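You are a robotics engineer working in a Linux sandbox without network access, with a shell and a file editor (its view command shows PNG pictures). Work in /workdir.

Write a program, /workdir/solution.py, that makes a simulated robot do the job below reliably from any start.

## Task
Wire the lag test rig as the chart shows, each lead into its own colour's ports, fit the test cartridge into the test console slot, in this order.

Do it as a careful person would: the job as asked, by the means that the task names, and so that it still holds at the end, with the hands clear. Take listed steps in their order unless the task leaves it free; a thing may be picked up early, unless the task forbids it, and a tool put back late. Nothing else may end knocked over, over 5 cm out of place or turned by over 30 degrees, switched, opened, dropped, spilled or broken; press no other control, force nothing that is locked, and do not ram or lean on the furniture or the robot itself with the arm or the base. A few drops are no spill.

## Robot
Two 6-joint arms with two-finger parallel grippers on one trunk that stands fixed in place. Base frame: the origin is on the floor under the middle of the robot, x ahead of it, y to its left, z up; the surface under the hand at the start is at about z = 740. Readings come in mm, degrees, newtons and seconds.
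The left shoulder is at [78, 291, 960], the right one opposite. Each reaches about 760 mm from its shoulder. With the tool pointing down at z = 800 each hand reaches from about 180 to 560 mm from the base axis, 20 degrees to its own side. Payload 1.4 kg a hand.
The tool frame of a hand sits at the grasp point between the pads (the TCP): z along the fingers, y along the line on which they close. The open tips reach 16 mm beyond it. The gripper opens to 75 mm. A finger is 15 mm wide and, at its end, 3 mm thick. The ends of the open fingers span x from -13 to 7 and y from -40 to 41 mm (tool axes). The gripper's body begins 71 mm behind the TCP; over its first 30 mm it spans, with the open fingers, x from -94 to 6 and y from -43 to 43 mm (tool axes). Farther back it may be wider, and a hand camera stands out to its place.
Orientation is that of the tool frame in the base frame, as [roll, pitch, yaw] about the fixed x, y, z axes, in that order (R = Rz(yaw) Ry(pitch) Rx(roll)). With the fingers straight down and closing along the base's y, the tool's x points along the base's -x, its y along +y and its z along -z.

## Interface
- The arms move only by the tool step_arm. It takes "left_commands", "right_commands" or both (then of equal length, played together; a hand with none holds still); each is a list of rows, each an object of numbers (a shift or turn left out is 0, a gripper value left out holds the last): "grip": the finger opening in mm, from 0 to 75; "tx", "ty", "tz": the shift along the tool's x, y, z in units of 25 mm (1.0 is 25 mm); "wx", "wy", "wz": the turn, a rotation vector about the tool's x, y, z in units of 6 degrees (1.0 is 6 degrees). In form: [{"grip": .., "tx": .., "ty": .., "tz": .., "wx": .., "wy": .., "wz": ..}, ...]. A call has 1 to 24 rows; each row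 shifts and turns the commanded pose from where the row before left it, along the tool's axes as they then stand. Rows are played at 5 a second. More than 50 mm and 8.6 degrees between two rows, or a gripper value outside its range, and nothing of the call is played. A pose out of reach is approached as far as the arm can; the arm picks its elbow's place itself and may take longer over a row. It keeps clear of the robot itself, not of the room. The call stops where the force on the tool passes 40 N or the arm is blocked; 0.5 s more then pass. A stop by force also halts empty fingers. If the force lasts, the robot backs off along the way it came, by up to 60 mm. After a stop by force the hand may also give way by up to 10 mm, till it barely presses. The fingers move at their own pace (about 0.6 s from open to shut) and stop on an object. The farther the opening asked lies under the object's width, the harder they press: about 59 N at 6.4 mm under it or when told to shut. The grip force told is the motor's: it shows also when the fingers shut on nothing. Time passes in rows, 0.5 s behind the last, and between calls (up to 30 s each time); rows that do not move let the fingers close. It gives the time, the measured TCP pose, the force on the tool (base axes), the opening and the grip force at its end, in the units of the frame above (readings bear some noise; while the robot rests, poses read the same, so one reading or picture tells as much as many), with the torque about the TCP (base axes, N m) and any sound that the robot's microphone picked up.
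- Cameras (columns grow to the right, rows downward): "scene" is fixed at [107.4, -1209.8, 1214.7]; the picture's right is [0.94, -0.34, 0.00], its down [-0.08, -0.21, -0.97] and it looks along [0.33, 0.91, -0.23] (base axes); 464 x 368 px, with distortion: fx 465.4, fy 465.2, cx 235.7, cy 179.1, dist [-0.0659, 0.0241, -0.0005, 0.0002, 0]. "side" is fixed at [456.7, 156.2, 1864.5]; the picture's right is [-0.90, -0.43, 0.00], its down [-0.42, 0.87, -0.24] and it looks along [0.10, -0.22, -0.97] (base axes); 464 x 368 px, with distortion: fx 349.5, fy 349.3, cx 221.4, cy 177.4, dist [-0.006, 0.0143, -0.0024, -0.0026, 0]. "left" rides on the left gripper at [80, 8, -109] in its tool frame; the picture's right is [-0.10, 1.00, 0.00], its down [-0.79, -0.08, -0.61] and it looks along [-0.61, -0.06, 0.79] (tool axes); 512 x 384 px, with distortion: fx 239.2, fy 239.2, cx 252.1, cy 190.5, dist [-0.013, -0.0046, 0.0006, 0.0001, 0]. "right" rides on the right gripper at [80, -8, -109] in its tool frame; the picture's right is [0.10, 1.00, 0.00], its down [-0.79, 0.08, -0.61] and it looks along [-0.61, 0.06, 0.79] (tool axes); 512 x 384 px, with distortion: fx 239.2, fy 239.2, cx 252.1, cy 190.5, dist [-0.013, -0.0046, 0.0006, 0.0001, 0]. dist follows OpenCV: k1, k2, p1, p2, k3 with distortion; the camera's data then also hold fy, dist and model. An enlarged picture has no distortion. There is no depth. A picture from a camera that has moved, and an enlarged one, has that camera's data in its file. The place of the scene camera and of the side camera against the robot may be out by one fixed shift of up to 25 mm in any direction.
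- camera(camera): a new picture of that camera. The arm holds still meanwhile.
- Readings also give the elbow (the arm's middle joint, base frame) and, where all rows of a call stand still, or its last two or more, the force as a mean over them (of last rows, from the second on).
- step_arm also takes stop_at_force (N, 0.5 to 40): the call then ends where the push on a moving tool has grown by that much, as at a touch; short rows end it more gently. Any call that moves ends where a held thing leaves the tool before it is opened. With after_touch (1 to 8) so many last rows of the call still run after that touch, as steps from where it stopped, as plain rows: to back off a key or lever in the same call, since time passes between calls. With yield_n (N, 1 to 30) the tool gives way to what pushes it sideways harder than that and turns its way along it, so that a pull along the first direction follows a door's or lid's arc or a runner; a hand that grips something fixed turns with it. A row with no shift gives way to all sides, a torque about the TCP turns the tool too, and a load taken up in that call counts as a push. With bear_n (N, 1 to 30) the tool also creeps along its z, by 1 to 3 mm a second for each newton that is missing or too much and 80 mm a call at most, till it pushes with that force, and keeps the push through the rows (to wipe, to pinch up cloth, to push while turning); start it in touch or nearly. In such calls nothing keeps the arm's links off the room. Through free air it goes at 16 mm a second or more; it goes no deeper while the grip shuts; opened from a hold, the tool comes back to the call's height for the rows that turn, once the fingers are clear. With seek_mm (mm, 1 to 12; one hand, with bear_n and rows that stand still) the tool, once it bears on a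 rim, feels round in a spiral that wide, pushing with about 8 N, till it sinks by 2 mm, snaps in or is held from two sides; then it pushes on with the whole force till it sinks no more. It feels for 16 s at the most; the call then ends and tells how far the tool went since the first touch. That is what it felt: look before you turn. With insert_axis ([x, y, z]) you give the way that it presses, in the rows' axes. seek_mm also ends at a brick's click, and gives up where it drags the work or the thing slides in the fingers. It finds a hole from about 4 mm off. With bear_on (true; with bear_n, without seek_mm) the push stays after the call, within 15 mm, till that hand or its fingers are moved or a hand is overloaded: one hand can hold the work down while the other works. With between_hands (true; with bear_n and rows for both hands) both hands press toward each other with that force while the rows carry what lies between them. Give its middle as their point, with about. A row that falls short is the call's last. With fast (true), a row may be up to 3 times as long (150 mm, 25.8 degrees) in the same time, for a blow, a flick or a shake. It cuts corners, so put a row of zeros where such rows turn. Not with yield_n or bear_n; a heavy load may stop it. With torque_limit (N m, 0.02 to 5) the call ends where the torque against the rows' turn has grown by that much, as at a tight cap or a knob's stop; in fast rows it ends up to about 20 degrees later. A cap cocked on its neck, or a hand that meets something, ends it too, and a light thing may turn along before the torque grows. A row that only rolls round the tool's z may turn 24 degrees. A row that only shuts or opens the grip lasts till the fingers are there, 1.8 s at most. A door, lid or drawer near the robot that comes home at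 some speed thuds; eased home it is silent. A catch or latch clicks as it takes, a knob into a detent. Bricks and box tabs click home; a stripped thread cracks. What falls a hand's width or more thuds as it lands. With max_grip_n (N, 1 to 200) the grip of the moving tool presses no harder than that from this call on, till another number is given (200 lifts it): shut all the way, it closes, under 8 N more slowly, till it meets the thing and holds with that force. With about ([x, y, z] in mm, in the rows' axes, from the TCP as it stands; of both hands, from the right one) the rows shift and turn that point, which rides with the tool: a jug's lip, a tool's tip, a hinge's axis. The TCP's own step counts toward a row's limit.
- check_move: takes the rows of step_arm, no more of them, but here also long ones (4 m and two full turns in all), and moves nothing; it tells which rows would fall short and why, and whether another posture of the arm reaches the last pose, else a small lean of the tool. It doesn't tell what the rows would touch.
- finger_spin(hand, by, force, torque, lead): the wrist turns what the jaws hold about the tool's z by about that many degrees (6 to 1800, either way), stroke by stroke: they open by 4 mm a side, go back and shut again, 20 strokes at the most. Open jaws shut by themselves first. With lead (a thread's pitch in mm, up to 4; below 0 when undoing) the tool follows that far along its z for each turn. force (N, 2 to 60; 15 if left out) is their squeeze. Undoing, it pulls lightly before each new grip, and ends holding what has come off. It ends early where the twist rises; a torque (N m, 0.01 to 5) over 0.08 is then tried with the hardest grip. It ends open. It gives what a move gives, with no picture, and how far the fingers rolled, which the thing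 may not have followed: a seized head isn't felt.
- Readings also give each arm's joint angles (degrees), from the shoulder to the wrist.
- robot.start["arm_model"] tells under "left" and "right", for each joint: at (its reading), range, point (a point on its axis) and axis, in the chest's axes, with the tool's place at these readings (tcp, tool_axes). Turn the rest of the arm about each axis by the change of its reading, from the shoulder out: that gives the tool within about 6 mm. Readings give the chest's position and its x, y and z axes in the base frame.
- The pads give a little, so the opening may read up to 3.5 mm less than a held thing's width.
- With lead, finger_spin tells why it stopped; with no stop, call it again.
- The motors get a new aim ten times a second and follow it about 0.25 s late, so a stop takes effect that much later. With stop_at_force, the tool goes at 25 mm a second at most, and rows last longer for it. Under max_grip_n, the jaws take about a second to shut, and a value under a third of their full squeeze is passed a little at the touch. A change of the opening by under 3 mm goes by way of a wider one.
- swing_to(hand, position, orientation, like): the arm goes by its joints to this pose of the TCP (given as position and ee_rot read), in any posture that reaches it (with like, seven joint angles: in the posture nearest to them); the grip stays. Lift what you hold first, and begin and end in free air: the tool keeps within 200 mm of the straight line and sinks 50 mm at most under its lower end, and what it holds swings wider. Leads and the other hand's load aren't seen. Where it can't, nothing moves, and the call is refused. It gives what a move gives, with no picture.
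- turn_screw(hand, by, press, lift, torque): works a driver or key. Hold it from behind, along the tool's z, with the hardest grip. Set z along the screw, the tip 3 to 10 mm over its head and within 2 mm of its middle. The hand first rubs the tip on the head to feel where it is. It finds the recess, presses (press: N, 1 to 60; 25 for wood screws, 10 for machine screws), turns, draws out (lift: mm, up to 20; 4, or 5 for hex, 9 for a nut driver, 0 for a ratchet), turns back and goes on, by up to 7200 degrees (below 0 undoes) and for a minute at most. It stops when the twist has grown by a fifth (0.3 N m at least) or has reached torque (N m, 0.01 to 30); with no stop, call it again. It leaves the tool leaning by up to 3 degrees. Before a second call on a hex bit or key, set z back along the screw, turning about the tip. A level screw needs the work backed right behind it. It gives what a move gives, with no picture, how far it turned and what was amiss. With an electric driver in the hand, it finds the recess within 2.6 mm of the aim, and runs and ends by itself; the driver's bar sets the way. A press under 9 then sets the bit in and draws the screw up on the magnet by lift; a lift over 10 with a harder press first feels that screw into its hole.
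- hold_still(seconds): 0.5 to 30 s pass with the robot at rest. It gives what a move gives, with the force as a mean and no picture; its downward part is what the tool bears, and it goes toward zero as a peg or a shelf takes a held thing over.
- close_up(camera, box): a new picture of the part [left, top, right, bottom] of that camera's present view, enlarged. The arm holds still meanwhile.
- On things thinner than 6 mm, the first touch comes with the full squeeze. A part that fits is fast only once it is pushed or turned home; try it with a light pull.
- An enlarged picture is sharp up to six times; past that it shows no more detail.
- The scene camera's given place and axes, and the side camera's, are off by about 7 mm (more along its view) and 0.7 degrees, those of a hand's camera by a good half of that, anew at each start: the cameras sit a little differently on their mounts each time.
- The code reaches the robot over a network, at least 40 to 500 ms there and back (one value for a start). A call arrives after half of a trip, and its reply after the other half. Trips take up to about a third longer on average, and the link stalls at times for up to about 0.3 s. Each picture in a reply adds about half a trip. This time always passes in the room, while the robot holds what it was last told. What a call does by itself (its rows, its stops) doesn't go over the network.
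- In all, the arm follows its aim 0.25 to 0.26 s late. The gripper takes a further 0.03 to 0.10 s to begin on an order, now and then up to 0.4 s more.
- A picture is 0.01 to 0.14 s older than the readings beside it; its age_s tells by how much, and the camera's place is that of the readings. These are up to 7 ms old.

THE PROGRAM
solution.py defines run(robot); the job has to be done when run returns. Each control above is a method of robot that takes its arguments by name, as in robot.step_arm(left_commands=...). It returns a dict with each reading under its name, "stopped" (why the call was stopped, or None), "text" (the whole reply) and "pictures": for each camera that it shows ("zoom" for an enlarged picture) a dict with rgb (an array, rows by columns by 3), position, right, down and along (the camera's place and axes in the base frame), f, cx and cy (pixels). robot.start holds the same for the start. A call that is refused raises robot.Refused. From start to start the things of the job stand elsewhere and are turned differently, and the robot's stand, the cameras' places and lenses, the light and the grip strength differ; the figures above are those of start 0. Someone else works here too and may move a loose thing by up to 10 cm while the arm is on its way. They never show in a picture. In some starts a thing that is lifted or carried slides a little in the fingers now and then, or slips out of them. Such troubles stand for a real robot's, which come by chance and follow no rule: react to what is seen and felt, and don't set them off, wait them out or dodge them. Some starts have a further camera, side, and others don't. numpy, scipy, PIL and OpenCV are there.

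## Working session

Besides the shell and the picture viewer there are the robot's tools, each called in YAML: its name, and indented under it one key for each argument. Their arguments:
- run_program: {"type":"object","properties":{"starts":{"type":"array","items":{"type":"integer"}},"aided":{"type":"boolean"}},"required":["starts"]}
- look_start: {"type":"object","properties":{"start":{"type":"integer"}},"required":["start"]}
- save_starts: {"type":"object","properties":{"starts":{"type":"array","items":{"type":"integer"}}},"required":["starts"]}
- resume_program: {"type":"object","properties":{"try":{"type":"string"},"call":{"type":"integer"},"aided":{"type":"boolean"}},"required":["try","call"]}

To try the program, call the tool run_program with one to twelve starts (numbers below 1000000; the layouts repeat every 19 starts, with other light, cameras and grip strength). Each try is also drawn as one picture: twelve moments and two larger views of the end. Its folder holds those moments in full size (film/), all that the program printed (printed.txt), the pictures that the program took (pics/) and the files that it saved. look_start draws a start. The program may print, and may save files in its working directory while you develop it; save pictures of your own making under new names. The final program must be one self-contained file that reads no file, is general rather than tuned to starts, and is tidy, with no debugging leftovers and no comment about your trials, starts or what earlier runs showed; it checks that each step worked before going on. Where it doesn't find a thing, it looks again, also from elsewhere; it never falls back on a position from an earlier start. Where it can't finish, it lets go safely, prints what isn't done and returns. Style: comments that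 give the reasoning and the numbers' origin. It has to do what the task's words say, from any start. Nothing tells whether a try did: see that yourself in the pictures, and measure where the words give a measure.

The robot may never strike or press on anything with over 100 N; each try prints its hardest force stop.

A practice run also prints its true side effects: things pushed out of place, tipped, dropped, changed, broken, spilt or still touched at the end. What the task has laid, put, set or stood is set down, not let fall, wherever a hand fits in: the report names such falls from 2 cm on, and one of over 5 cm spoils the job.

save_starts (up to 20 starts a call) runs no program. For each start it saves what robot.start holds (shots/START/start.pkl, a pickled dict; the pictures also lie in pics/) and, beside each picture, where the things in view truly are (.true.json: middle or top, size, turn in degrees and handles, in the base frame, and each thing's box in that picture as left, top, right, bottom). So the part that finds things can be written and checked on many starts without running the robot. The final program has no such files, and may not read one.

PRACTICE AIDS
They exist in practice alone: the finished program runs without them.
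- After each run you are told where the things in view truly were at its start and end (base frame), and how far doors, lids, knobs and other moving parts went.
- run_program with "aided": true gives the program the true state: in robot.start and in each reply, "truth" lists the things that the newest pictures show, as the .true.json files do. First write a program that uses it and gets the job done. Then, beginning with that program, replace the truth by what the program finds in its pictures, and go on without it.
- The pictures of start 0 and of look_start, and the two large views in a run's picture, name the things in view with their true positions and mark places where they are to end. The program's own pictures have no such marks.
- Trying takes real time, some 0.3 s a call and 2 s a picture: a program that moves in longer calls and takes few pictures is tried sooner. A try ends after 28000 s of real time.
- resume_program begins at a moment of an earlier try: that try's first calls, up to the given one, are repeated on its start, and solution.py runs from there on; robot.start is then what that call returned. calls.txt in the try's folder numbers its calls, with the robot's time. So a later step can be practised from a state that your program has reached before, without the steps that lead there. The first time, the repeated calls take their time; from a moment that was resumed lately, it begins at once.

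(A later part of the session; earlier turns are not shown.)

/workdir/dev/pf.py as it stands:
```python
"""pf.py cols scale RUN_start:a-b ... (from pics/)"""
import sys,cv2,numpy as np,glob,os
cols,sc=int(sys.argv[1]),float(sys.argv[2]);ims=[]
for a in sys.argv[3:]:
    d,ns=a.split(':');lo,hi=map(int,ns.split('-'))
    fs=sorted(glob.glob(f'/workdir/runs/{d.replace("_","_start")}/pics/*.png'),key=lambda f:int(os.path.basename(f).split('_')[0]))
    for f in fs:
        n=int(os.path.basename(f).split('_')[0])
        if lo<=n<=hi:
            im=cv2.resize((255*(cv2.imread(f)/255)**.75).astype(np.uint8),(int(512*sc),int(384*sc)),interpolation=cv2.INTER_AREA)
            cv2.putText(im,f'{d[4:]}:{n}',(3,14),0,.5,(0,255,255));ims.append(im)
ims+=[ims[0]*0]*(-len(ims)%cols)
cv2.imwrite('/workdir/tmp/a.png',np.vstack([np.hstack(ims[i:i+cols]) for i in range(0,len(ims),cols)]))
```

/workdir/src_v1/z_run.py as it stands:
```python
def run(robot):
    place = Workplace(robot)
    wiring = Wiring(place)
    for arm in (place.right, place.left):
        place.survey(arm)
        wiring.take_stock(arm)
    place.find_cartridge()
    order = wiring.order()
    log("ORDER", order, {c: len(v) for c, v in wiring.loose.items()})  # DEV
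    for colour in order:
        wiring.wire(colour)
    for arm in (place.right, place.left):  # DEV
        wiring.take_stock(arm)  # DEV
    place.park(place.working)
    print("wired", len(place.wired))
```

```bash
cd /workdir && cat src/r_fit.py
```

```text
# ------------------------------------------------------------------------- fitting the cartridge
PAD_MIDDLE = np.array([-7.0, 0, 0])             # tool frame; it is put at CARRY_AT on the cartridge
CARRY_AT = (HEIGHT - 12) * Z


def carried(values):
    """Foot and axes, in the tool frame, of a cartridge that is that far off the intended hold."""
    axes = hand_axes(0).T @ rot(values[3:])
    return PAD_MIDDLE + hand_axes(0).T @ values[:3] - axes @ CARRY_AT, axes


def carried_in(picture, values):
    foot, axes = carried(values)
    return picture.from_tool(foot), picture.tool @ axes


class Fitting:
    """The cartridge's way into the slot. The console is the leftmost casing: this is the left arm's work."""

    def __init__(self, place):
        self.place, self.rig, self.arm = place, place.rig, place.left
        self.hold = np.zeros(6)
        self.in_slot = self.home = False

    def pose_for(self, foot, axes):
        point, own = carried(self.hold)
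        return putting(point, foot, axes @ own.T)

    def foot(self):
        return self.arm.where(carried(self.hold)[0])

    def see_standing(self):
        """With the hand over it, measure where the cartridge stands; returns whether it does."""
        place = self.place
        picture = place.zoom(self.arm, place.cartridge[:3] + 45 * Z, 2.5)
        fit = Fit([(picture, picture.clear(1))], standing, cartridge_outline, place.cartridge, [4, 4, 1, 4], 4)
        log("standing", fit.values - place.cartridge, fit.share())  # DEV
        # Against the dark floor only half of its outline shows; that will do if it is right where expected.
        stands = fit.share() > 0.42 + 0.13 * ramp(norm(fit.values - place.cartridge), 2, 5)
        if stands:
            place.cartridge = fit.values
        return stands

    def go_over(self):
        place = self.place
        place.cartridge[3] = (place.cartridge[3] + 120) % 180 - 120     # both faces are alike
        origin, axes = standing(None, place.cartridge)
        place.travel(self.arm, self.pose_for(origin + 45 * Z, axes), grip=50)
        return self.see_standing()

    def see_hold(self, reach=4):
        picture = self.place.zoom(self.arm, self.arm.where(carried(self.hold)[0] + [25, 0, -15]), 3)
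        picture.gap = THICKNESS
        view = [(picture, picture.clear(0.5))]
        fit = Fit(view, carried_in, cartridge_outline, self.hold, [3, 0.4, 1, 0.3, 0.3, 0.3], reach)
        if fit.share() < 0.6:                   # the light is poor, or it has slid or turned in the fingers
            slid = max((Fit(view, carried_in, cartridge_outline, self.hold + [x, 0, z, 0, 0, 0],
                            [3, 0.4, 3, 0.5, 3, 0.5], 4) for x in (-6, 0, 6) for z in (-6, 0)), key=Fit.share)
            fit = slid if slid.share() > fit.share() + 0.15 else fit
        log("carried", fit.values, fit.share(), fit.doubt)  # DEV
        if fit.share() < 0.3 or not self.place.has_cartridge(self.arm):
            raise Failed("the cartridge does not show between the fingers")
        self.hold = fit.values
        return picture

    def take(self):
        place, arm = self.place, self.arm
        if place.has_cartridge(arm):            # after a failure: it may have slid in the fingers unseen
            self.set_down(place.cartridge)
        self.hold = np.zeros(6)
        if place.cartridge is None or not self.go_over():
            place.find_cartridge()
            if not self.go_over():
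                raise Failed("the cartridge no longer shows where it stood")
        origin, axes = standing(None, place.cartridge)
        arm.move(self.pose_for(origin + 32 * Z, axes), self.pose_for(origin, axes), step=8, rest=3)
        arm.settle(PAD_MIDDLE, origin + CARRY_AT, axes @ hand_axes(0), 1.0, np.diag([0.3, 1, 0.2]) @ axes.T, 3)
        arm.play([], grip=THICKNESS + 6, rest=1)
        arm.grip(0)
        p, r = arm.pose()
        self.hold = np.r_[hand_axes(0) @ ((origin + CARRY_AT - p) @ r - PAD_MIDDLE),
                          rotvec(hand_axes(0) @ r.T @ axes)] * [1, 0, 1, 0, 1, 0]
        log("took", arm.gap, self.hold)  # DEV
        if not place.has_cartridge(arm):
            raise Failed("the fingers have not got the cartridge")
        arm.shift(25 * Z, step=8)
        self.see_hold()

    def find_spot(self, plugs):
        """Where the leads of these plugs won't sweep the cartridge over as they are wired: on bare
        bench in the near left corner, or None if it is best off where it stands."""
        place, rig = self.place, self.rig
        # A loose lead reaches 200 mm behind its plugs. It swings sideways, and a little back, as they are turned.
        leads = np.array([plug[:3] - back * level(plug[3]) for plug in plugs for back in range(-30, 201, 10)]
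                         + [rig.port(0) - 100 * X])
        swept = np.linspace(leads, leads - np.outer(rig.local(leads)[:, 1] + 110, [0.15, 1, 0]), 25).reshape(-1, 3)
        corner = rig.world([-270, 0, 0])
        place.face(self.arm, corner, 330)
        picture = place.zoom(self.arm, corner, 1.5)
        points = rig.world(grid(0 * X, X, np.arange(-344.0, -150, 2), Y, np.arange(-150.0, 92, 2)))
        bench = colour_maps(rig.balanced(picture), picture.focal[0] / 330)["bench"] * picture.clear(2)
        bench = np.pad(picture.sample(picture.project(points[1:-1, 1:-1]), bench) > 0.5, 1)
        x, y, _ = np.moveaxis(rig.local(points), -1, 0)
        here = place.cartridge[:3] + np.arange(-35, 36)[:, None] * level(place.cartridge[3])
        blocks = place.room(*place.home_pose(0, np.zeros(5), -20), 22, 0) < 2
        options = [(-50 if blocks else plan_distance(here, swept).min(), None)]
        for crosswise in (0, 1):
            bare, clear = (ndimage.minimum_filter1d(distance, int(LENGTH - THICKNESS) // 2, crosswise)
                           for distance in (ndimage.distance_transform_edt(bench, 2), plan_distance(points, swept)))
            merit = np.minimum(clear, 70 - 20 * crosswise) + 1.2 * np.minimum(bare - 28, 0) + (y - x - 280) / 50
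            # The hand's camera has to stay clear of the shelf post; crosswise it points right at it.
            merit[(bare < 16) | (x > -230) | (y < -70) | (y > (-16 if crosswise else 62))] = -99
            for row in np.argsort(-merit.max(1)):
                spot = np.r_[points[row, merit[row].argmax()], rig.pose[3] - 90 * crosswise]
                if self.arm.reaches(*self.pose_for(*standing(None, spot))):
                    options.append((merit[row].max(), spot))
                    break
            log("aside", rig.local(spot[:3]), np.array([o[0] for o in options]))  # DEV
        return max(options, key=lambda option: option[0])[1]

    def stand_aside(self, plugs):
        """Carry the cartridge out of the leads' way, if need be."""
        if self.place.has_cartridge(self.arm):  # it did not get there, so it goes back
            return self.set_down(self.place.cartridge)
        self.place.find_cartridge()
        spot = self.find_spot(plugs)
        if spot is not None:
            self.take()
            self.set_down(spot)

    def set_down(self, spot):
        arm, (origin, axes) = self.arm, standing(None, spot)
        self.place.use(arm)
        over = np.r_[origin[:2], max(self.foot()[2], origin[2] + 25)]
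        arm.move(self.pose_for(over, axes), self.pose_for(origin + 20 * Z, axes), step=20)
        self.see_hold()
        for height in (11, 4, -3):              # if it has slid down in the fingers, it lands early
            arm.move(self.pose_for(origin + height * Z, axes), step=3, rest=3)
            if self.foot()[2] > origin[2] + height + 7:
                break
        self.place.cartridge = np.r_[self.foot()[:2], spot[2:]]
        log("stood", self.foot() - origin)  # DEV
        arm.grip(50)
        arm.shift(48 * Z, step=12, rest=3)
        if not self.see_standing():
            raise Failed("the cartridge does not stand where it was put")

    def off_slot(self):
        """From one picture that shows both: the foot's place from the middle of the slot's mouth."""
        picture = self.see_hold(2)
        foot, axes = carried_in(picture, self.hold)
        view = [(picture, picture.clear(0.7, [foot + CASE @ axes.T]))]
        fit = max((Fit(view, standing, slot_outline, np.r_[self.rig.world(SLOT_AT + x * X), self.rig.pose[3] + 90],
                       [2, 2, 0.5, 0.5], 2.5) for x in (-4, 0, 4)), key=Fit.share)
        log("slot", fit.values[:3] - self.rig.world(SLOT_AT), fit.share(), foot - fit.values[:3] - SLOT_RIM * Z, wrap(heading(axes[:, 0]) - fit.values[3] + 180), self.arm.q)  # DEV
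        if fit.share() < 0.45:
            raise Failed("the slot does not show under the cartridge")
        return foot - fit.values[:3] - SLOT_RIM * Z

    def enter(self):
        """Set the foot into the slot. At the edge of reach the hand has to lean, and the cartridge with it."""
        rig, arm, shoulder = self.rig, self.arm, np.eye(6)[1]
        mouth = rig.world(SLOT_AT + SLOT_RIM * Z)
        for lean in np.arange(4, 16.1, 0.5):
            axes = rig.axes @ rot(-lean * Y) @ rot(-90 * Z)
            if arm.reaches(*self.pose_for(mouth + [4, 0, 8], axes)):
                break
        log("enter", lean)  # DEV
        self.place.use(arm)
        arm.move(self.pose_for(np.r_[self.foot()[:2], mouth[2] + 20], arm.pose()[1] @ carried(self.hold)[1]),
                 self.pose_for(mouth + [-50, 0, 25], axes), step=25, rest=1)
        for _ in range(4):
            arm.move(self.pose_for(mouth + [0, 0, 18], axes), self.pose_for(mouth + [3, 0, 10], axes), step=7, rest=3)
            offset = self.off_slot()
            point, mouth = carried(self.hold)[0], self.foot() - offset
            # The shoulder alone swings it down exactly: 14 mm, and 1.5 degrees more to press with 4 N.
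            lever = arm.jacobian(arm.q, point)[:3, 1]
            swing = unit(lever)
            arm.settle(point, mouth + X - 9 * swing, self.pose_for(mouth, axes)[1], 0.8,
                       np.eye(3) - 0.8 * np.outer(swing, swing), 6, 0.5)
            start, lead = arm.at_rest, (FRICTION[1] + 14 / norm(lever) + 1.5) * shoulder
            arm.heard = ""
            arm.play([start + share * lead for share in np.linspace(0.4, 1, 6)], rest=1)
            for size, depth in ((1.8, 6.0), (3.0, 4.5)):
                # The rim's chamfer takes it from 3 mm off, if a dwindling wiggle overcomes the friction.
                arm.play([start + lead + size * (1 - a / 15) * np.r_[0, 0, 0, np.cos(a), np.sin(a), np.sin(1.5 * a)]
                          for a in range(16)])
                offset = self.off_slot()
                if offset[2] < -depth and abs(offset[0]) < 2.5 and abs(offset[1]) < -0.4 * offset[2]:
                    return self.let_in(lean)
            arm.ease_to(start - 2 * shoulder)
            if offset[2] > 4.5:
                raise Failed("the cartridge lands sooner than it should")
        raise Failed("the cartridge does not enter the slot")

    def let_in(self, lean):
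        """Loosen the grip by steps and tip the cartridge upright with the wrist, so that it slides down.

        Tipped while still gripped, a foot that rests on the chamfer would ride up it and out.
        """
        arm, wrist = self.arm, np.eye(6)[3]
        start, angle = arm.at_rest, CARRY_AT[2] * np.radians(lean) / norm(arm.jacobian(arm.q)[:3, 3])
        arm.ease_to(start)
        self.in_slot = True
        for slack, share in ((5, 0.5), (12, 1.0)):
            arm.grip(THICKNESS + slack)
            self.place.zoom(arm, arm.where(carried(self.hold)[0] + [25, 0, -15]), 3)  # DEV
            arm.play([start - (share * angle + FRICTION) * wrist])
            self.place.zoom(arm, arm.where(carried(self.hold)[0] + [25, 0, -15]), 3)  # DEV
        self.place.let_go(arm)

    def seat(self):
        """How high the cartridge's foot is over the slot's floor, seen from the front."""
        def seated(_, values):
            return slot + values[:3], self.rig.axes @ rot(values[3:]) @ rot(90 * Z)

        place, slot = self.place, self.rig.world(SLOT_AT)
        place.face(self.arm, slot + 23 * Z, 230, tilt=58)
        picture = place.zoom(self.arm, slot + 13 * Z, 2.5)
        self.rig.align(picture, place.plugged)
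        fit = max((Fit([(picture, picture.clear(1))], seated, cartridge_outline, [0, 0, z, 0, 0, 0],
                       [0.7, 1, 4, 2, 3, 0.5], 3) for z in (0, 4, 8)), key=Fit.share)
        log("seat", fit.values, fit.share(), fit.doubt)  # DEV
        if fit.share() < 0.5:
            self.in_slot = False
            raise Failed("the cartridge does not show in the slot")
        return fit.values[2]

    def press_home(self):
        """Press on its top with the shut fingers till it snaps in; before that it stands 1.4 mm higher."""
        arm, before = self.arm, self.seat()
        top = self.rig.world(SLOT_AT + (HEIGHT + before) * Z)
        for pitch in range(15, 60, 3):
            over, axes = putting(FINGERTIP, top + 20 * Z, hand_axes(pitch))
            if arm.reaches(over + 10 * X, axes):
                break
        arm.move((over - 70 * X, axes), (over, axes), grip=1, step=20, rest=3)
        arm.move(putting(FINGERTIP, top, axes), step=5, rest=3)
        for force in (6, 10, 15, 20, 25):
            arm.ease_to(arm.pressing(FINGERTIP, -force * Z, 3, 1), rest=2)
            log("press", pitch, force, arm.where(FINGERTIP) - top, arm.heard, arm.force)  # DEV
            if "snap" in arm.heard and force >= 10:
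                break
        arm.ease_to(arm.at_rest)
        arm.shift([-3, 0, 25], [-70, 0, 30], step=12)
        self.home = self.seat() < (2 if "snap" in arm.heard else min(before - 0.9, 1))
        if not self.home:
            raise Failed("the cartridge does not snap in")

    def fit(self):
        if not self.in_slot:
            self.take()
            ckpt(self, None)  # DEV
            self.enter()
        self.press_home()
```

```bash
cd /workdir && python3 dev/pf.py 4 0.75 033_20007:743-743 033_20008:670-670 033_20009:789-789 033_20011:785-785 033_20012:707-707 033_20013:764-764 033_20016:759-759 033_20017:815-815 033_20018:731-731 033_20020:927-927 033_20021:898-898 033_20022:673-673; cat src/r_main.py 2>/dev/null | head -150; ls src
```

```text
a_head.py
b_arm.py
c_picture.py
d_rig.py
e_edges.py
f_plug.py
g_cartridge.py
h_scene.py
m_job.py
n_grasp.py
p_wire.py
r_fit.py
z_run.py
```

View /workdir/tmp/a.png

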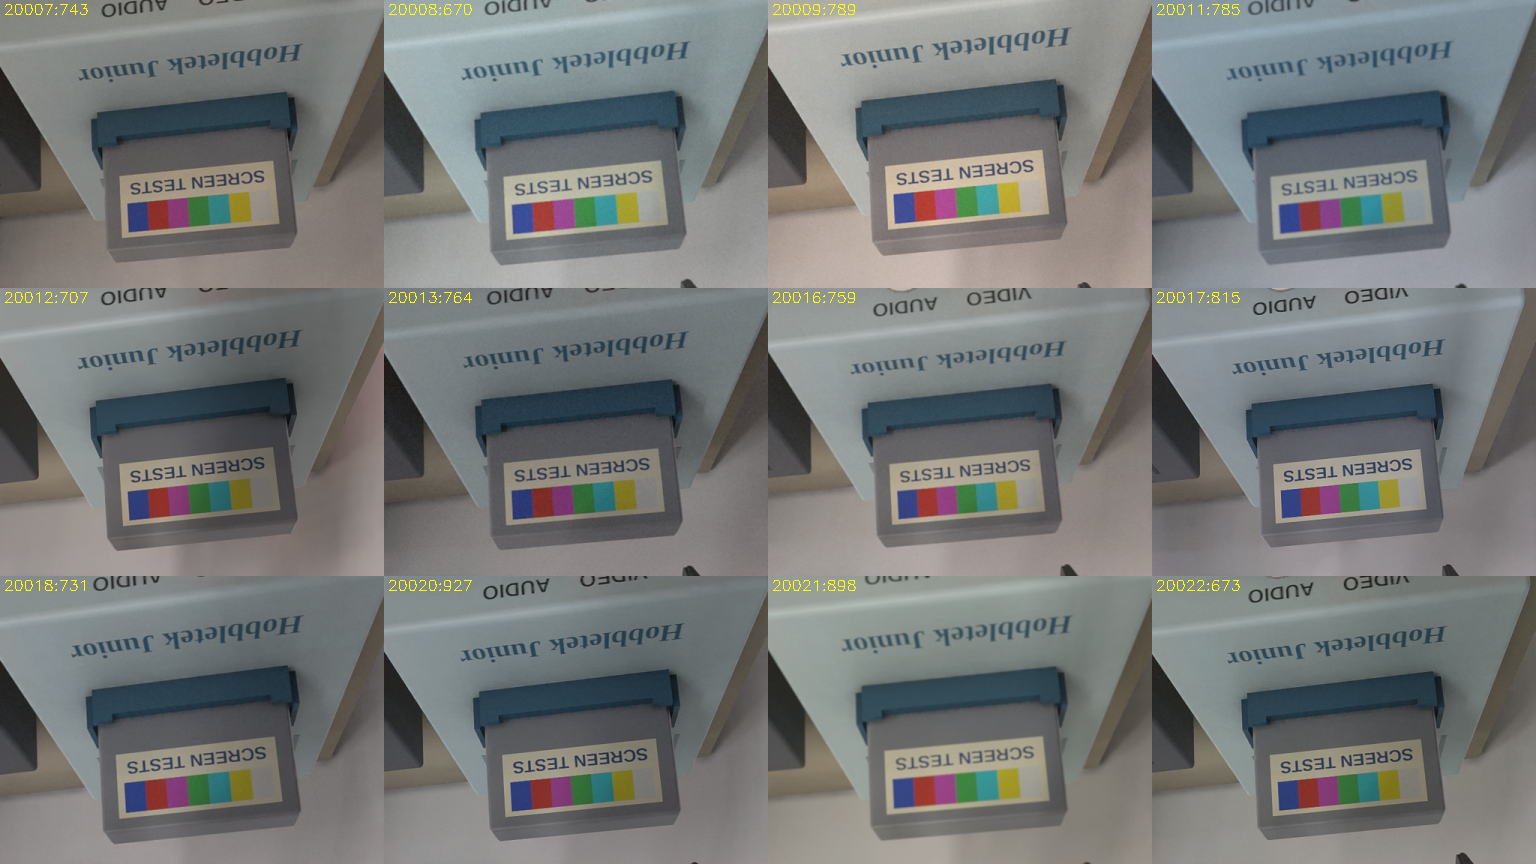

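```bash
cd /workdir && cat src/z_run.py; tail -60 runs/033_start20008/calls.txt | cut -c1-150; ls runs/033_start20008 runs/033_start20008/film
```

```text
def do_job(place, wiring, fitting):
    for arm in (place.right, place.left):
        if not place.attempt(place.survey, arm, tries=2):
            return
        place.attempt(wiring.take_stock, arm, tries=2)
    order = wiring.order()
    for _ in range(5):
        place.attempt(fitting.stand_aside, sum(wiring.loose.values(), []), tries=4)
        if place.has_cartridge(fitting.arm):
            break
        wiring.wire(order)
        if not wiring.missing():                # the cartridge comes only after the wiring
            place.attempt(fitting.fit, tries=6)
            break
    if place.has_cartridge(fitting.arm):
        place.attempt(fitting.set_down, place.cartridge)


def run(robot):
    place = Workplace(robot)
    wiring, fitting = Wiring(place), Fitting(place)
    do_job(place, wiring, fitting)
    place.attempt(place.park, place.working, tries=2)
    undone = [f"the {PORTS[index][0]} plug in port {index + 1} from the left" for index in wiring.missing()]
    undone += ["the cartridge in its slot"] * (not fitting.home)
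    print("Not done: " + "; ".join(undone) if undone else "All leads are wired and the cartridge is fitted.")
556 922.3 s step_arm
557 922.5 s close_up
558 925.3 s step_arm
559 925.5 s close_up
560 929.3 s step_arm
561 929.5 s close_up
562 931.9 s step_arm
563 932.1 s close_up
564 934.9 s step_arm
565 935.1 s close_up
566 939.0 s step_arm
567 942.2 s step_arm
568 942.4 s close_up
569 944.8 s step_arm
570 945.0 s close_up
571 947.9 s step_arm
572 948.1 s close_up
573 951.5 s step_arm
574 951.7 s close_up
575 954.3 s step_arm
576 954.5 s close_up
577 957.4 s step_arm
578 957.6 s close_up
579 960.4 s step_arm
580 962.0 s step_arm
581 962.1 s close_up
582 965.0 s step_arm
583 966.1 s step_arm
584 967.4 s step_arm
585 969.3 s step_arm
586 969.5 s close_up
587 974.7 s step_arm
588 978.0 s step_arm
589 978.2 s close_up
590 979.6 s step_arm
591 980.7 s step_arm
592 981.8 s step_arm
593 983.1 s step_arm
594 984.2 s step_arm
595 986.3 s step_arm
596 990.6 s step_arm
597 990.8 s close_up
598 992.2 s step_arm
599 994.3 s step_arm
600 995.6 s step_arm
601 997.0 s step_arm
602 998.3 s step_arm
603 999.6 s step_arm
604 1002.7 s step_arm
605 1007.6 s step_arm
606 1007.8 s close_up
607 1010.8 s step_arm
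608 1013.4 s step_arm
609 1014.9 s step_arm
610 1016.2 s step_arm
611 1017.7 s step_arm
612 1020.6 s step_arm
613 1022.9 s step_arm
614 1023.1 s close_up
615 1026.7 s step_arm
runs/033_start20008:
calls.txt
film
film.png
pics
printed.txt
solution.py

runs/033_start20008/film:
00_0s.png
01_42s.png
02_84s.png
03_122s.png
04_174s.png
05_242s.png
06_338s.png
07_468s.png
08_642s.png
09_753s.png
10_881s.png
11_1027s.png
```

```bash
cd /workdir && grep -n "def check\|def take_stock\|def inspect\|def is_home\|def wire" -A22 src/p_wire.py | sed -n 1,140p; python3 - <<'E'
import glob,os
for d in sorted(glob.glob('runs/033_*')):
    fs=sorted(int(os.path.basename(f).split('_')[0]) for f in glob.glob(d+'/pics/*.png'))
    print(d[-5:],fs[-26:])
E
```

```text
23:    def take_stock(self, arm):
24-        """Note the plugs in that arm's half of the bench, and the leads that lie on or by them."""
25-        for y in (110, -90):
26-            point = self.rig.world([-125, self.place.middle(arm) + arm.sign * y, 0])
27-            self.place.face(arm, point, 320)
28-            scene = Scene(self.place, point, [self.place.zoom(arm, point, 2)])
29-            for colour, known in self.loose.items():
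30-                for plug in scene.loose_plugs(colour)[:2]:
31-                    if len(known) < 2 and all(norm(plug[:2] - other[:2]) > 12 for other in known):
32-                        known.append(plug)
33-                        near = plug[:3] + patch(range(0, 42, 2), range(-14, 15)) @ rot(plug[3] * Z).T
34-                        for other in set(COLOURS) - {colour}:
35-                            self.covers[other, colour] += 10 * (scene.shows(other, near[None]) > 0.3).mean()
36-
37-    def pairs(self, colour):
38-        """The lead's loose plugs, each with its port: the left one goes left, so as not to twist it."""
39-        plugs, ports = self.loose[colour], self.open_ports(colour)
40-        if len(plugs) == 2:
41-            left = rot(90 * Z) @ (level(plugs[0][3]) + level(plugs[1][3]) + 0.5 * X)
42-            return list(zip(sorted(plugs, key=lambda plug: -plug[:3] @ left), ports))
43-        return [(plug, min(ports, key=lambda index: norm(self.rig.port(index) - plug[:3]))) for plug in plugs if ports]
44-
45-    def order(self):
--
365:    def check(self, indices):
366-        """See which of these ports hold their plug, and push home any plug that sticks halfway."""
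367-        scene = self.place.look_around(np.mean([self.rig.port(index) for index in indices], 0) - 45 * X)
368-        for index in indices:
369-            depth = scene.depth_in(index)
370-            log("CHECK", index, depth)  # DEV
371-            # The pictures give the depth to a millimetre; in doubt it counts whether the port snapped.
372-            limit = HOME - 1 if self.place.plugged.pop(index, 0) > HOME else HOME + 1
373-            if depth is not None:
374-                self.place.plugged[index] = PIN_LENGTH if depth > limit else min(depth, HOME - 1)
375-        for index in indices:
376-            if self.place.plugged.get(index, HOME) < HOME:
377-                self.finish(scene, index)
378-
379-    def finish(self, scene, index):
380-        """Grasp a plug that sticks halfway anew and push it home; every third time, pull it out instead."""
381-        self.stuck[index] += 1
382-        pull, inward = self.stuck[index] % 3 == 0, self.rig.axes[:, 0]
383-        tip = self.rig.port(index) + self.place.plugged[index] * inward
384-        end = LeadEnd(self.place, scene, PORTS[index][0], np.r_[tip - HOLD_AT * inward, self.rig.pose[3], 0])
385-        # With the hand lying flatter the soft wrist has a shorter lever, and presses harder.
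386-        grasp = end.best_grasp(index, (), (31, 34), [(PITCH, 0, 0.2)] + [(44, 0, 0), (36, 0, 0.1)] * (not pull))
387-        if grasp is None:
--
403:    def wire(self, order):
404-        """One round: wire what is open, then look at all ports."""
405-        log("ORDER", order, [len(v) for v in self.loose.values()])  # DEV
406-        self.lost.clear()
407-        for colour in order:
408-            for _ in range(7):
409-                if self.open_ports(colour) and self.lost[colour] < 2:
410-                    ckpt(self, colour)  # DEV
411-                    self.place.attempt(self.make_way, colour)
412-                    self.place.attempt(self.next_plug, colour)
413-        for group in (range(10, 14), range(7, 10), range(4, 7), range(4)):
414-            ckpt(self, None)  # DEV
415-            self.place.attempt(self.check, group)
416-
417-
20007 [647, 649, 652, 657, 662, 671, 673, 675, 677, 679, 681, 684, 686, 688, 690, 692, 695, 698, 703, 706, 715, 717, 720, 725, 735, 743]
20008 [566, 572, 581, 583, 586, 589, 595, 599, 609, 611, 613, 616, 618, 620, 623, 625, 627, 629, 631, 633, 636, 641, 644, 653, 662, 670]
20009 [672, 680, 690, 692, 694, 698, 706, 712, 728, 730, 732, 734, 736, 738, 741, 743, 745, 747, 749, 751, 754, 762, 765, 772, 781, 789]
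20011 [674, 676, 678, 681, 689, 695, 699, 712, 714, 716, 719, 728, 730, 732, 735, 737, 739, 741, 743, 745, 748, 755, 759, 768, 777, 785]
20012 [602, 611, 613, 615, 618, 624, 629, 633, 645, 647, 649, 651, 653, 655, 659, 661, 663, 665, 667, 669, 672, 677, 680, 690, 699, 707]
20013 [660, 665, 675, 677, 679, 682, 687, 690, 703, 705, 707, 709, 711, 713, 716, 718, 720, 722, 724, 726, 729, 734, 738, 747, 756, 764]
20016 [649, 654, 665, 667, 669, 672, 678, 681, 698, 700, 702, 704, 706, 708, 711, 713, 715, 717, 719, 721, 724, 730, 733, 741, 750, 759]
20017 [714, 716, 718, 721, 727, 733, 736, 748, 750, 752, 754, 756, 758, 761, 764, 766, 768, 770, 772, 775, 783, 786, 795, 797, 807, 815]
20018 [622, 629, 638, 640, 642, 645, 650, 655, 671, 673, 675, 677, 679, 681, 684, 686, 688, 690, 692, 694, 698, 703, 706, 713, 722, 731]
20020 [821, 827, 838, 840, 842, 845, 850, 855, 866, 868, 870, 872, 874, 876, 879, 881, 883, 885, 887, 889, 892, 897, 900, 910, 919, 927]
20021 [772, 774, 777, 779, 782, 788, 791, 800, 805, 811, 814, 820, 823, 828, 834, 837, 842, 845, 850, 857, 860, 868, 871, 880, 889, 898]
20022 [561, 574, 576, 578, 581, 587, 591, 596, 610, 612, 614, 616, 618, 620, 624, 626, 628, 630, 632, 634, 637, 643, 646, 656, 665, 673]
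```

```bash
cd /workdir && grep -n "^PORTS" -A8 src/d_rig.py; python3 - <<'E'
import glob,os
fs=sorted(int(os.path.basename(f).split('_')[0]) for f in glob.glob('runs/033_start20021/pics/*.png'));print(fs[-40:-20])
E
python3 dev/pf.py 4 0.95 033_20007:673-673 033_20008:611-611 033_20009:730-730 033_20011:714-714 033_20012:647-647 033_20013:705-705 033_20016:700-700 033_20017:750-750 033_20018:673-673 033_20020:868-868 033_20021:757-758 033_20022:612-612
```

```text
[722, 724, 727, 733, 739, 743, 755, 757, 759, 761, 763, 765, 768, 770, 772, 774, 777, 779, 782, 788]
```

View /workdir/tmp/a.png

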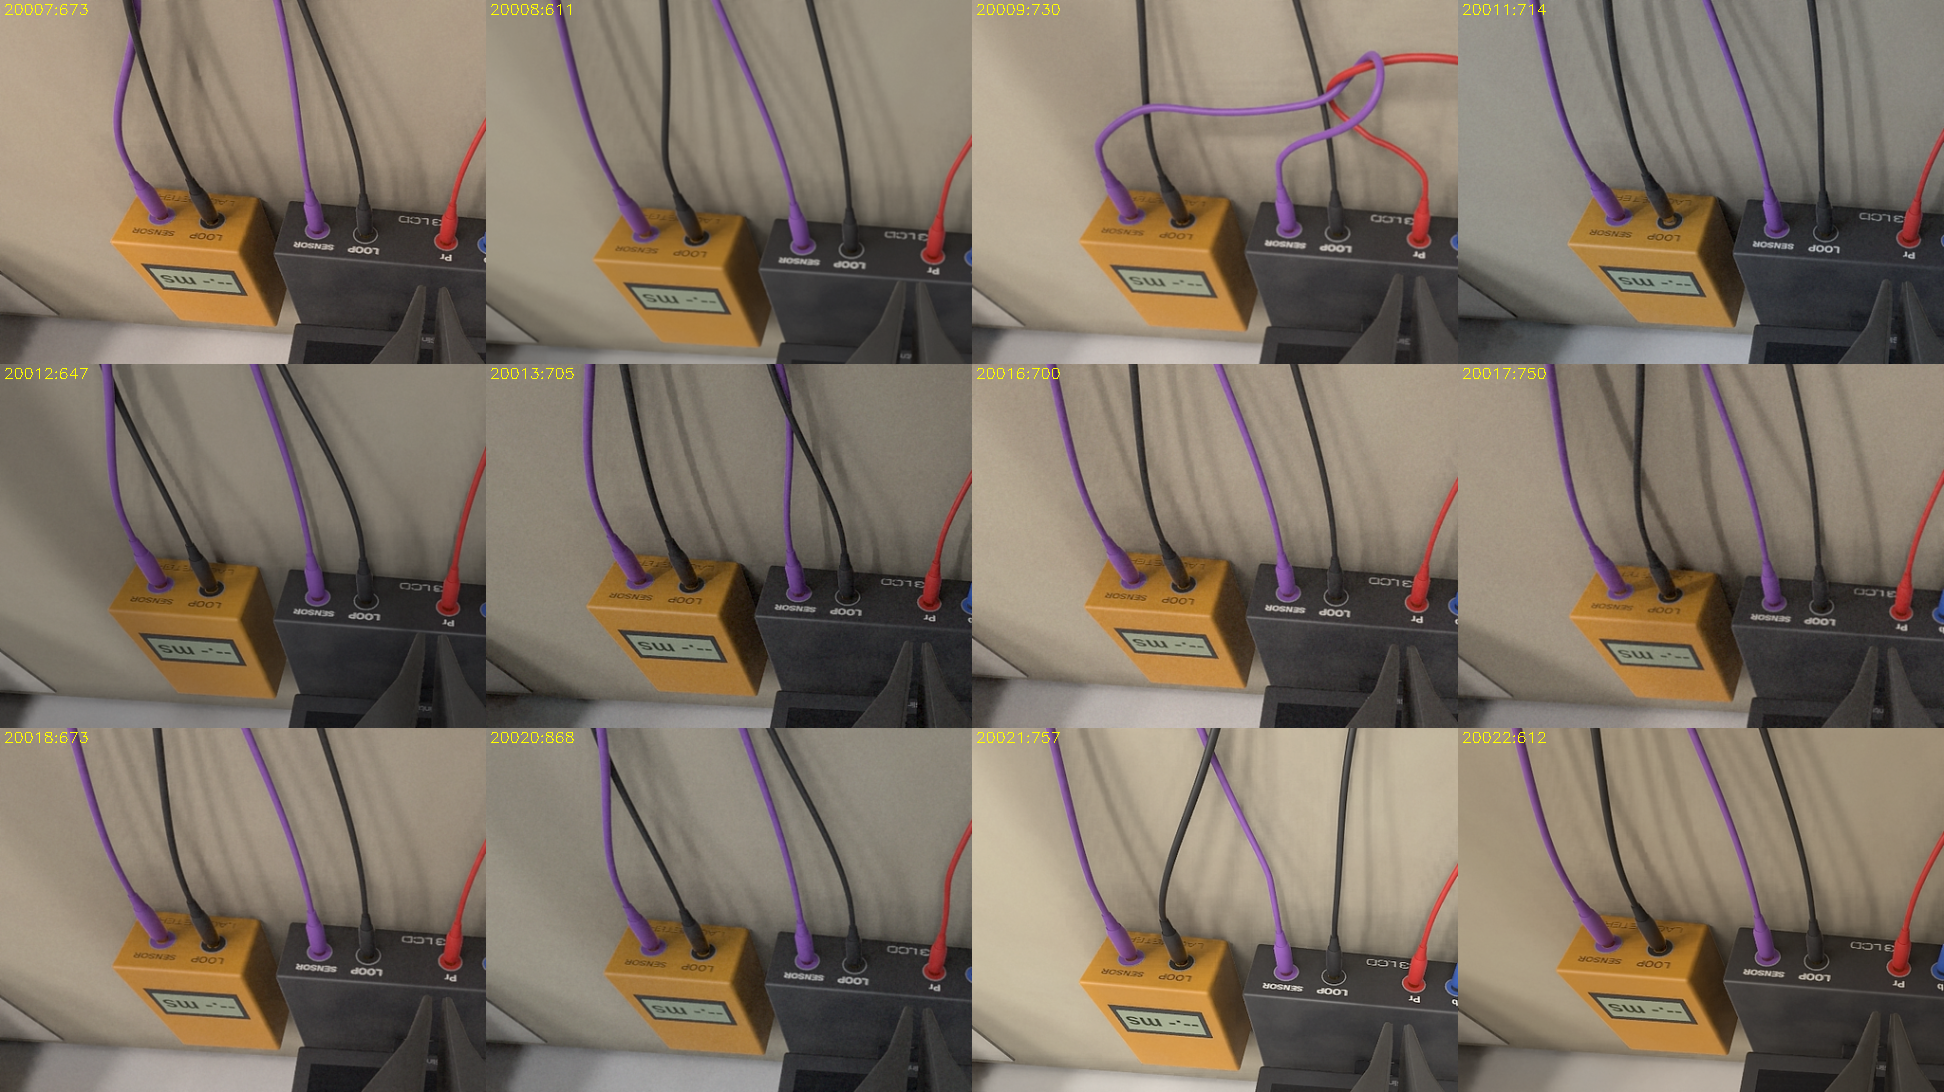

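```bash
cd /workdir && cat dev/exp10.py; cat src/g_cartridge.py; cat src/e_edges.py
```

```text
def _run(robot):
    f=restore(robot,'/workdir/runs/028_start1009/ck_949.pkl')[0];place=f.place
    place.attempt(f.enter)
    place.attempt(f.fit,tries=3)
    print(f.home)
# ------------------------------------------------------------------------ the cartridge and slot
# The cartridge's frame: origin in the middle of its foot, x along it, z up. Both faces bear a
# label with a row of colour bars, whose hues are listed from left to right.
LENGTH, THICKNESS, HEIGHT = 85.5, 16.0, 66.5
BALL = unit(np.array([v for v in itertools.product((-1.0, 0, 1), repeat=3) if any(v)]))
HALF = np.array([LENGTH, THICKNESS, HEIGHT]) / 2
CASE = (box_corners(1.5 - HALF, HALF - 1.5)[:, None] + 1.5 * BALL).reshape(-1, 3) + HALF * Z
LABEL = [box_corners((-35.4, -8, 30.5), (35.4, -8.01, 60.9)), box_corners((-23.1, -8, 44.8), (32, -8.01, 58.1))]
BAR_HUES = (54, 180, 125, 305, 0, 232)
BARS = np.array([(-18.5 + 9.18 * k, -8, 51.5) for k in range(6)])
# The slot, in the rig's frame: a collar of four walls, the long ones cut lower but for their ends.
# It leaves the cartridge half a millimetre on each side.
SLOT_AT, SLOT_RIM = np.array([54.0, -18, 54.5]), 16.1
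COLLAR_WALLS = [box_corners(*corners) * [end, side, 1] for end in (-1, 1) for side in (-1, 1)
                for corners in ([(0, 8.3, 0), (43.6, 12.3, 13.1)], [(35.2, 8.3, 0), (43.6, 12.3, SLOT_RIM)],
                                [(43.6, 0, 0), (47.6, 8.3, SLOT_RIM)])]


def standing(_, values):
    """Origin and axes from position (3) and heading."""
    return values[:3], rot(values[3] * Z)


def cartridge_outline(picture, origin, axes):
    """The case's outline (part 0), and that of the label if it is turned to the camera (part 1)."""
    side = unit(picture.eye - origin) @ axes[:, 1]
    pieces = [CASE] + [piece * [-np.sign(side), -np.sign(side), 1] for piece in LABEL if abs(side) > 0.2]
    points, normals, _ = zip(*(outline(picture, [origin + piece @ axes.T]) for piece in pieces))
    parts = np.arange(sum(map(len, points))) >= len(points[0])
    return np.vstack(points), np.vstack(normals), parts


def slot_outline(picture, origin, axes):
    return outline(picture, [origin + wall @ axes.T for wall in COLLAR_WALLS])


def find_label(picture, rgb, bench):
    """Position and heading of a cartridge standing on the bench, told by its bars; or None."""
    bars = [ramp(hue_strength(rgb, hue), 0.2, 0.35) * picture.clear(2) for hue in BAR_HUES]
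    region = grid(picture.eye * [1, 1, 0] + (bench + BARS[0, 2]) * Z, X, np.arange(-400.0, 400, 1.5),
                  Y, np.arange(-400.0, 400, 1.5))
    magenta = picture.sample(picture.project(region), bars[3])          # nothing else has this hue
    spots = region[magenta > max(0.4, np.sort(magenta, None)[-2000] - 1e-3)][:9000]
    if not len(spots):
        return None
    yaws = np.arange(-180.0, 180, 3)
    turns = np.array([rot(yaw * Z) for yaw in yaws])
    score = sum(picture.sample(picture.project(spots[:, None] + turns @ (at + shift - BARS[3])), bar)
                for at, bar in zip(BARS, bars) for shift in box_corners((-3, 0, -4), (3, 0, 4))[[0, 1, 4, 5]]) / 24
    spot, turn = np.unravel_index(score.argmax(), score.shape)
    log("  label", score.max(), lvl=2)  # DEV
    return np.r_[spots[spot] - turns[turn] @ BARS[3], yaws[turn]] if score.max() > 0.55 else None


# ------------------------------------------------------------------- fitting shapes to outlines
def outline(picture, pieces, spacing=4.0):
    """Points along the outline of convex pieces (corner points), every few pixels.

    Returns the points, the outline's outward normals in the picture, and the piece of each.
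    """
    pixels = [picture.project(piece).astype(np.float32) for piece in pieces]
    hulls = [cv2.convexHull(flat, returnPoints=False).ravel() for flat in pixels]
    points, normals, owners = [], [], []
    for k, (piece, flat, hull) in enumerate(zip(pieces, pixels, hulls)):
        loop = np.r_[hull, hull[0]]
        length = np.r_[0, np.cumsum(norm(np.diff(flat[loop], axis=0)))]
        at = np.arange(0, length[-1], spacing)

        def along(values, places):
            return np.stack([np.interp(places % length[-1], length, v) for v in values[loop].T], -1)

        normal = unit(along(flat, at + 1) - along(flat, at - 1))[:, ::-1] * [1, -1]
        outside = along(flat, at) + 1.5 * normal
        free = np.ones(len(at), bool)
        for other in set(range(len(pieces))) - {k}:
            corners = pixels[other][hulls[other]]
            outward = (np.roll(corners, -1, 0) - corners)[:, ::-1] * [1, -1]
            free &= (outside @ outward.T > (corners * outward).sum(1)).any(1)
        points.append(along(piece, at)[free])
        normals.append(normal[free])
        owners.append(np.full(free.sum(), k))
    return np.vstack(points), np.vstack(normals), np.concatenate(owners)


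def edge_offsets(picture, pixels, normals, reach, clear):
    """Along each normal: offset of the likeliest edge within reach, its contrast, and if seen."""
    steps = np.arange(-np.ceil(reach) - 2, np.ceil(reach) + 2.1, 0.5)
    across = normals[:, ::-1] * [1, -1]
    lines = pixels[:, None] + steps[:, None] * normals[:, None]
    # Square roots, so that an edge between two dark things counts too.
    profile = np.sqrt(sum(picture.sample(lines + k * across[:, None]) for k in (-1.3, 0, 1.3)) / 3)
    change = norm(profile[:, 4:] - profile[:, :-4])
    steps = steps[2:-2]
    crest = (change[:, 1:-1] >= change[:, :-2]) & (change[:, 1:-1] >= change[:, 2:])
    best = 1 + (crest * np.tanh(change[:, 1:-1] / 3) * np.exp(-(steps[1:-1] / reach) ** 2)).argmax(1)
    before, top, after = (change[np.arange(len(best)), best + k] for k in (-1, 0, 1))
    fine = np.clip((after - before) / np.maximum(2 * top - before - after, 1e-3), -1, 1) / 4
    seen = picture.sample(pixels[:, None] + [[-2], [2]] * normals[:, None], clear).min(1) > 0.99
    return steps[best] + fine, top, seen


class Fit:
    """A shape's parameters moved till its edges lie on those of one or more pictures.

    place(picture, values) gives the shape's (origin, axes); edges(picture, origin, axes) gives
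    points, normals and part numbers; views are (picture, mask) pairs; spread says how well the
    start values are known, and reach (mm) how far off the edges may be at first.
    """

    def __init__(self, views, place, edges, start, spread, reach):
        values, spread = np.array(start, float), np.array(spread, float)
        for narrowing in (1, 0.7, 0.5, 0.3, 0.15, 0, 0):
            rows = []
            for picture, clear in views:
                origin, axes = place(picture, values)
                points, normals, parts = edges(picture, origin, axes)
                pixels, own = picture.project(points), (points - origin) @ axes
                width = max(2.0, narrowing * reach * picture.scale(origin))
                offset, contrast, seen = edge_offsets(picture, pixels, normals, width, clear)
                slopes = []
                for change in 0.01 * np.eye(len(values)):
                    origin, axes = place(picture, values + change)
                    slopes.append(100 * ((picture.project(origin + own @ axes.T) - pixels) * normals).sum(1))
                rows.append(np.c_[offset, contrast, np.full(len(seen), width), parts,
                                  np.transpose(slopes)][seen])
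                drawn = (pixels + offset[:, None] * normals)[seen]  # DEV
            rows = np.vstack(rows)
            (offset, contrast, width, parts), slopes = rows[:, :4].T, rows[:, 4:]
            step = np.zeros(len(values))
            for softness in (1, 0.6, 0.4, 0.3, 0.3):
                weight = np.tanh(contrast) ** 2 / (1 + ((offset - slopes @ step) / (softness * width)) ** 2) ** 2
                weight = weight / width         # neighbouring points err alike: each counts less
                normal = slopes.T * weight @ slopes + np.diag(spread ** -2)
                step = np.linalg.solve(normal, slopes.T @ (weight * offset) + (start - values) / spread ** 2)
            values = values + step
        self.values, self.parts = values, parts
        self.doubt = np.sqrt(np.diag(np.linalg.inv(normal)))  # DEV
        self.good = (abs(offset - slopes @ step) < 1.3) & (contrast > 0.45)
        dbg("fit", views, [p.project(edges(p, *place(p, values))[0]) for p, _ in views], drawn, self)  # DEV

    def share(self, *parts):
        """The share of those parts' outline in view (all, if none is named) that lies on an edge."""
        mine = np.isin(self.parts, parts or self.parts)
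        return self.good[mine].sum() / max(mine.sum(), 6)
```

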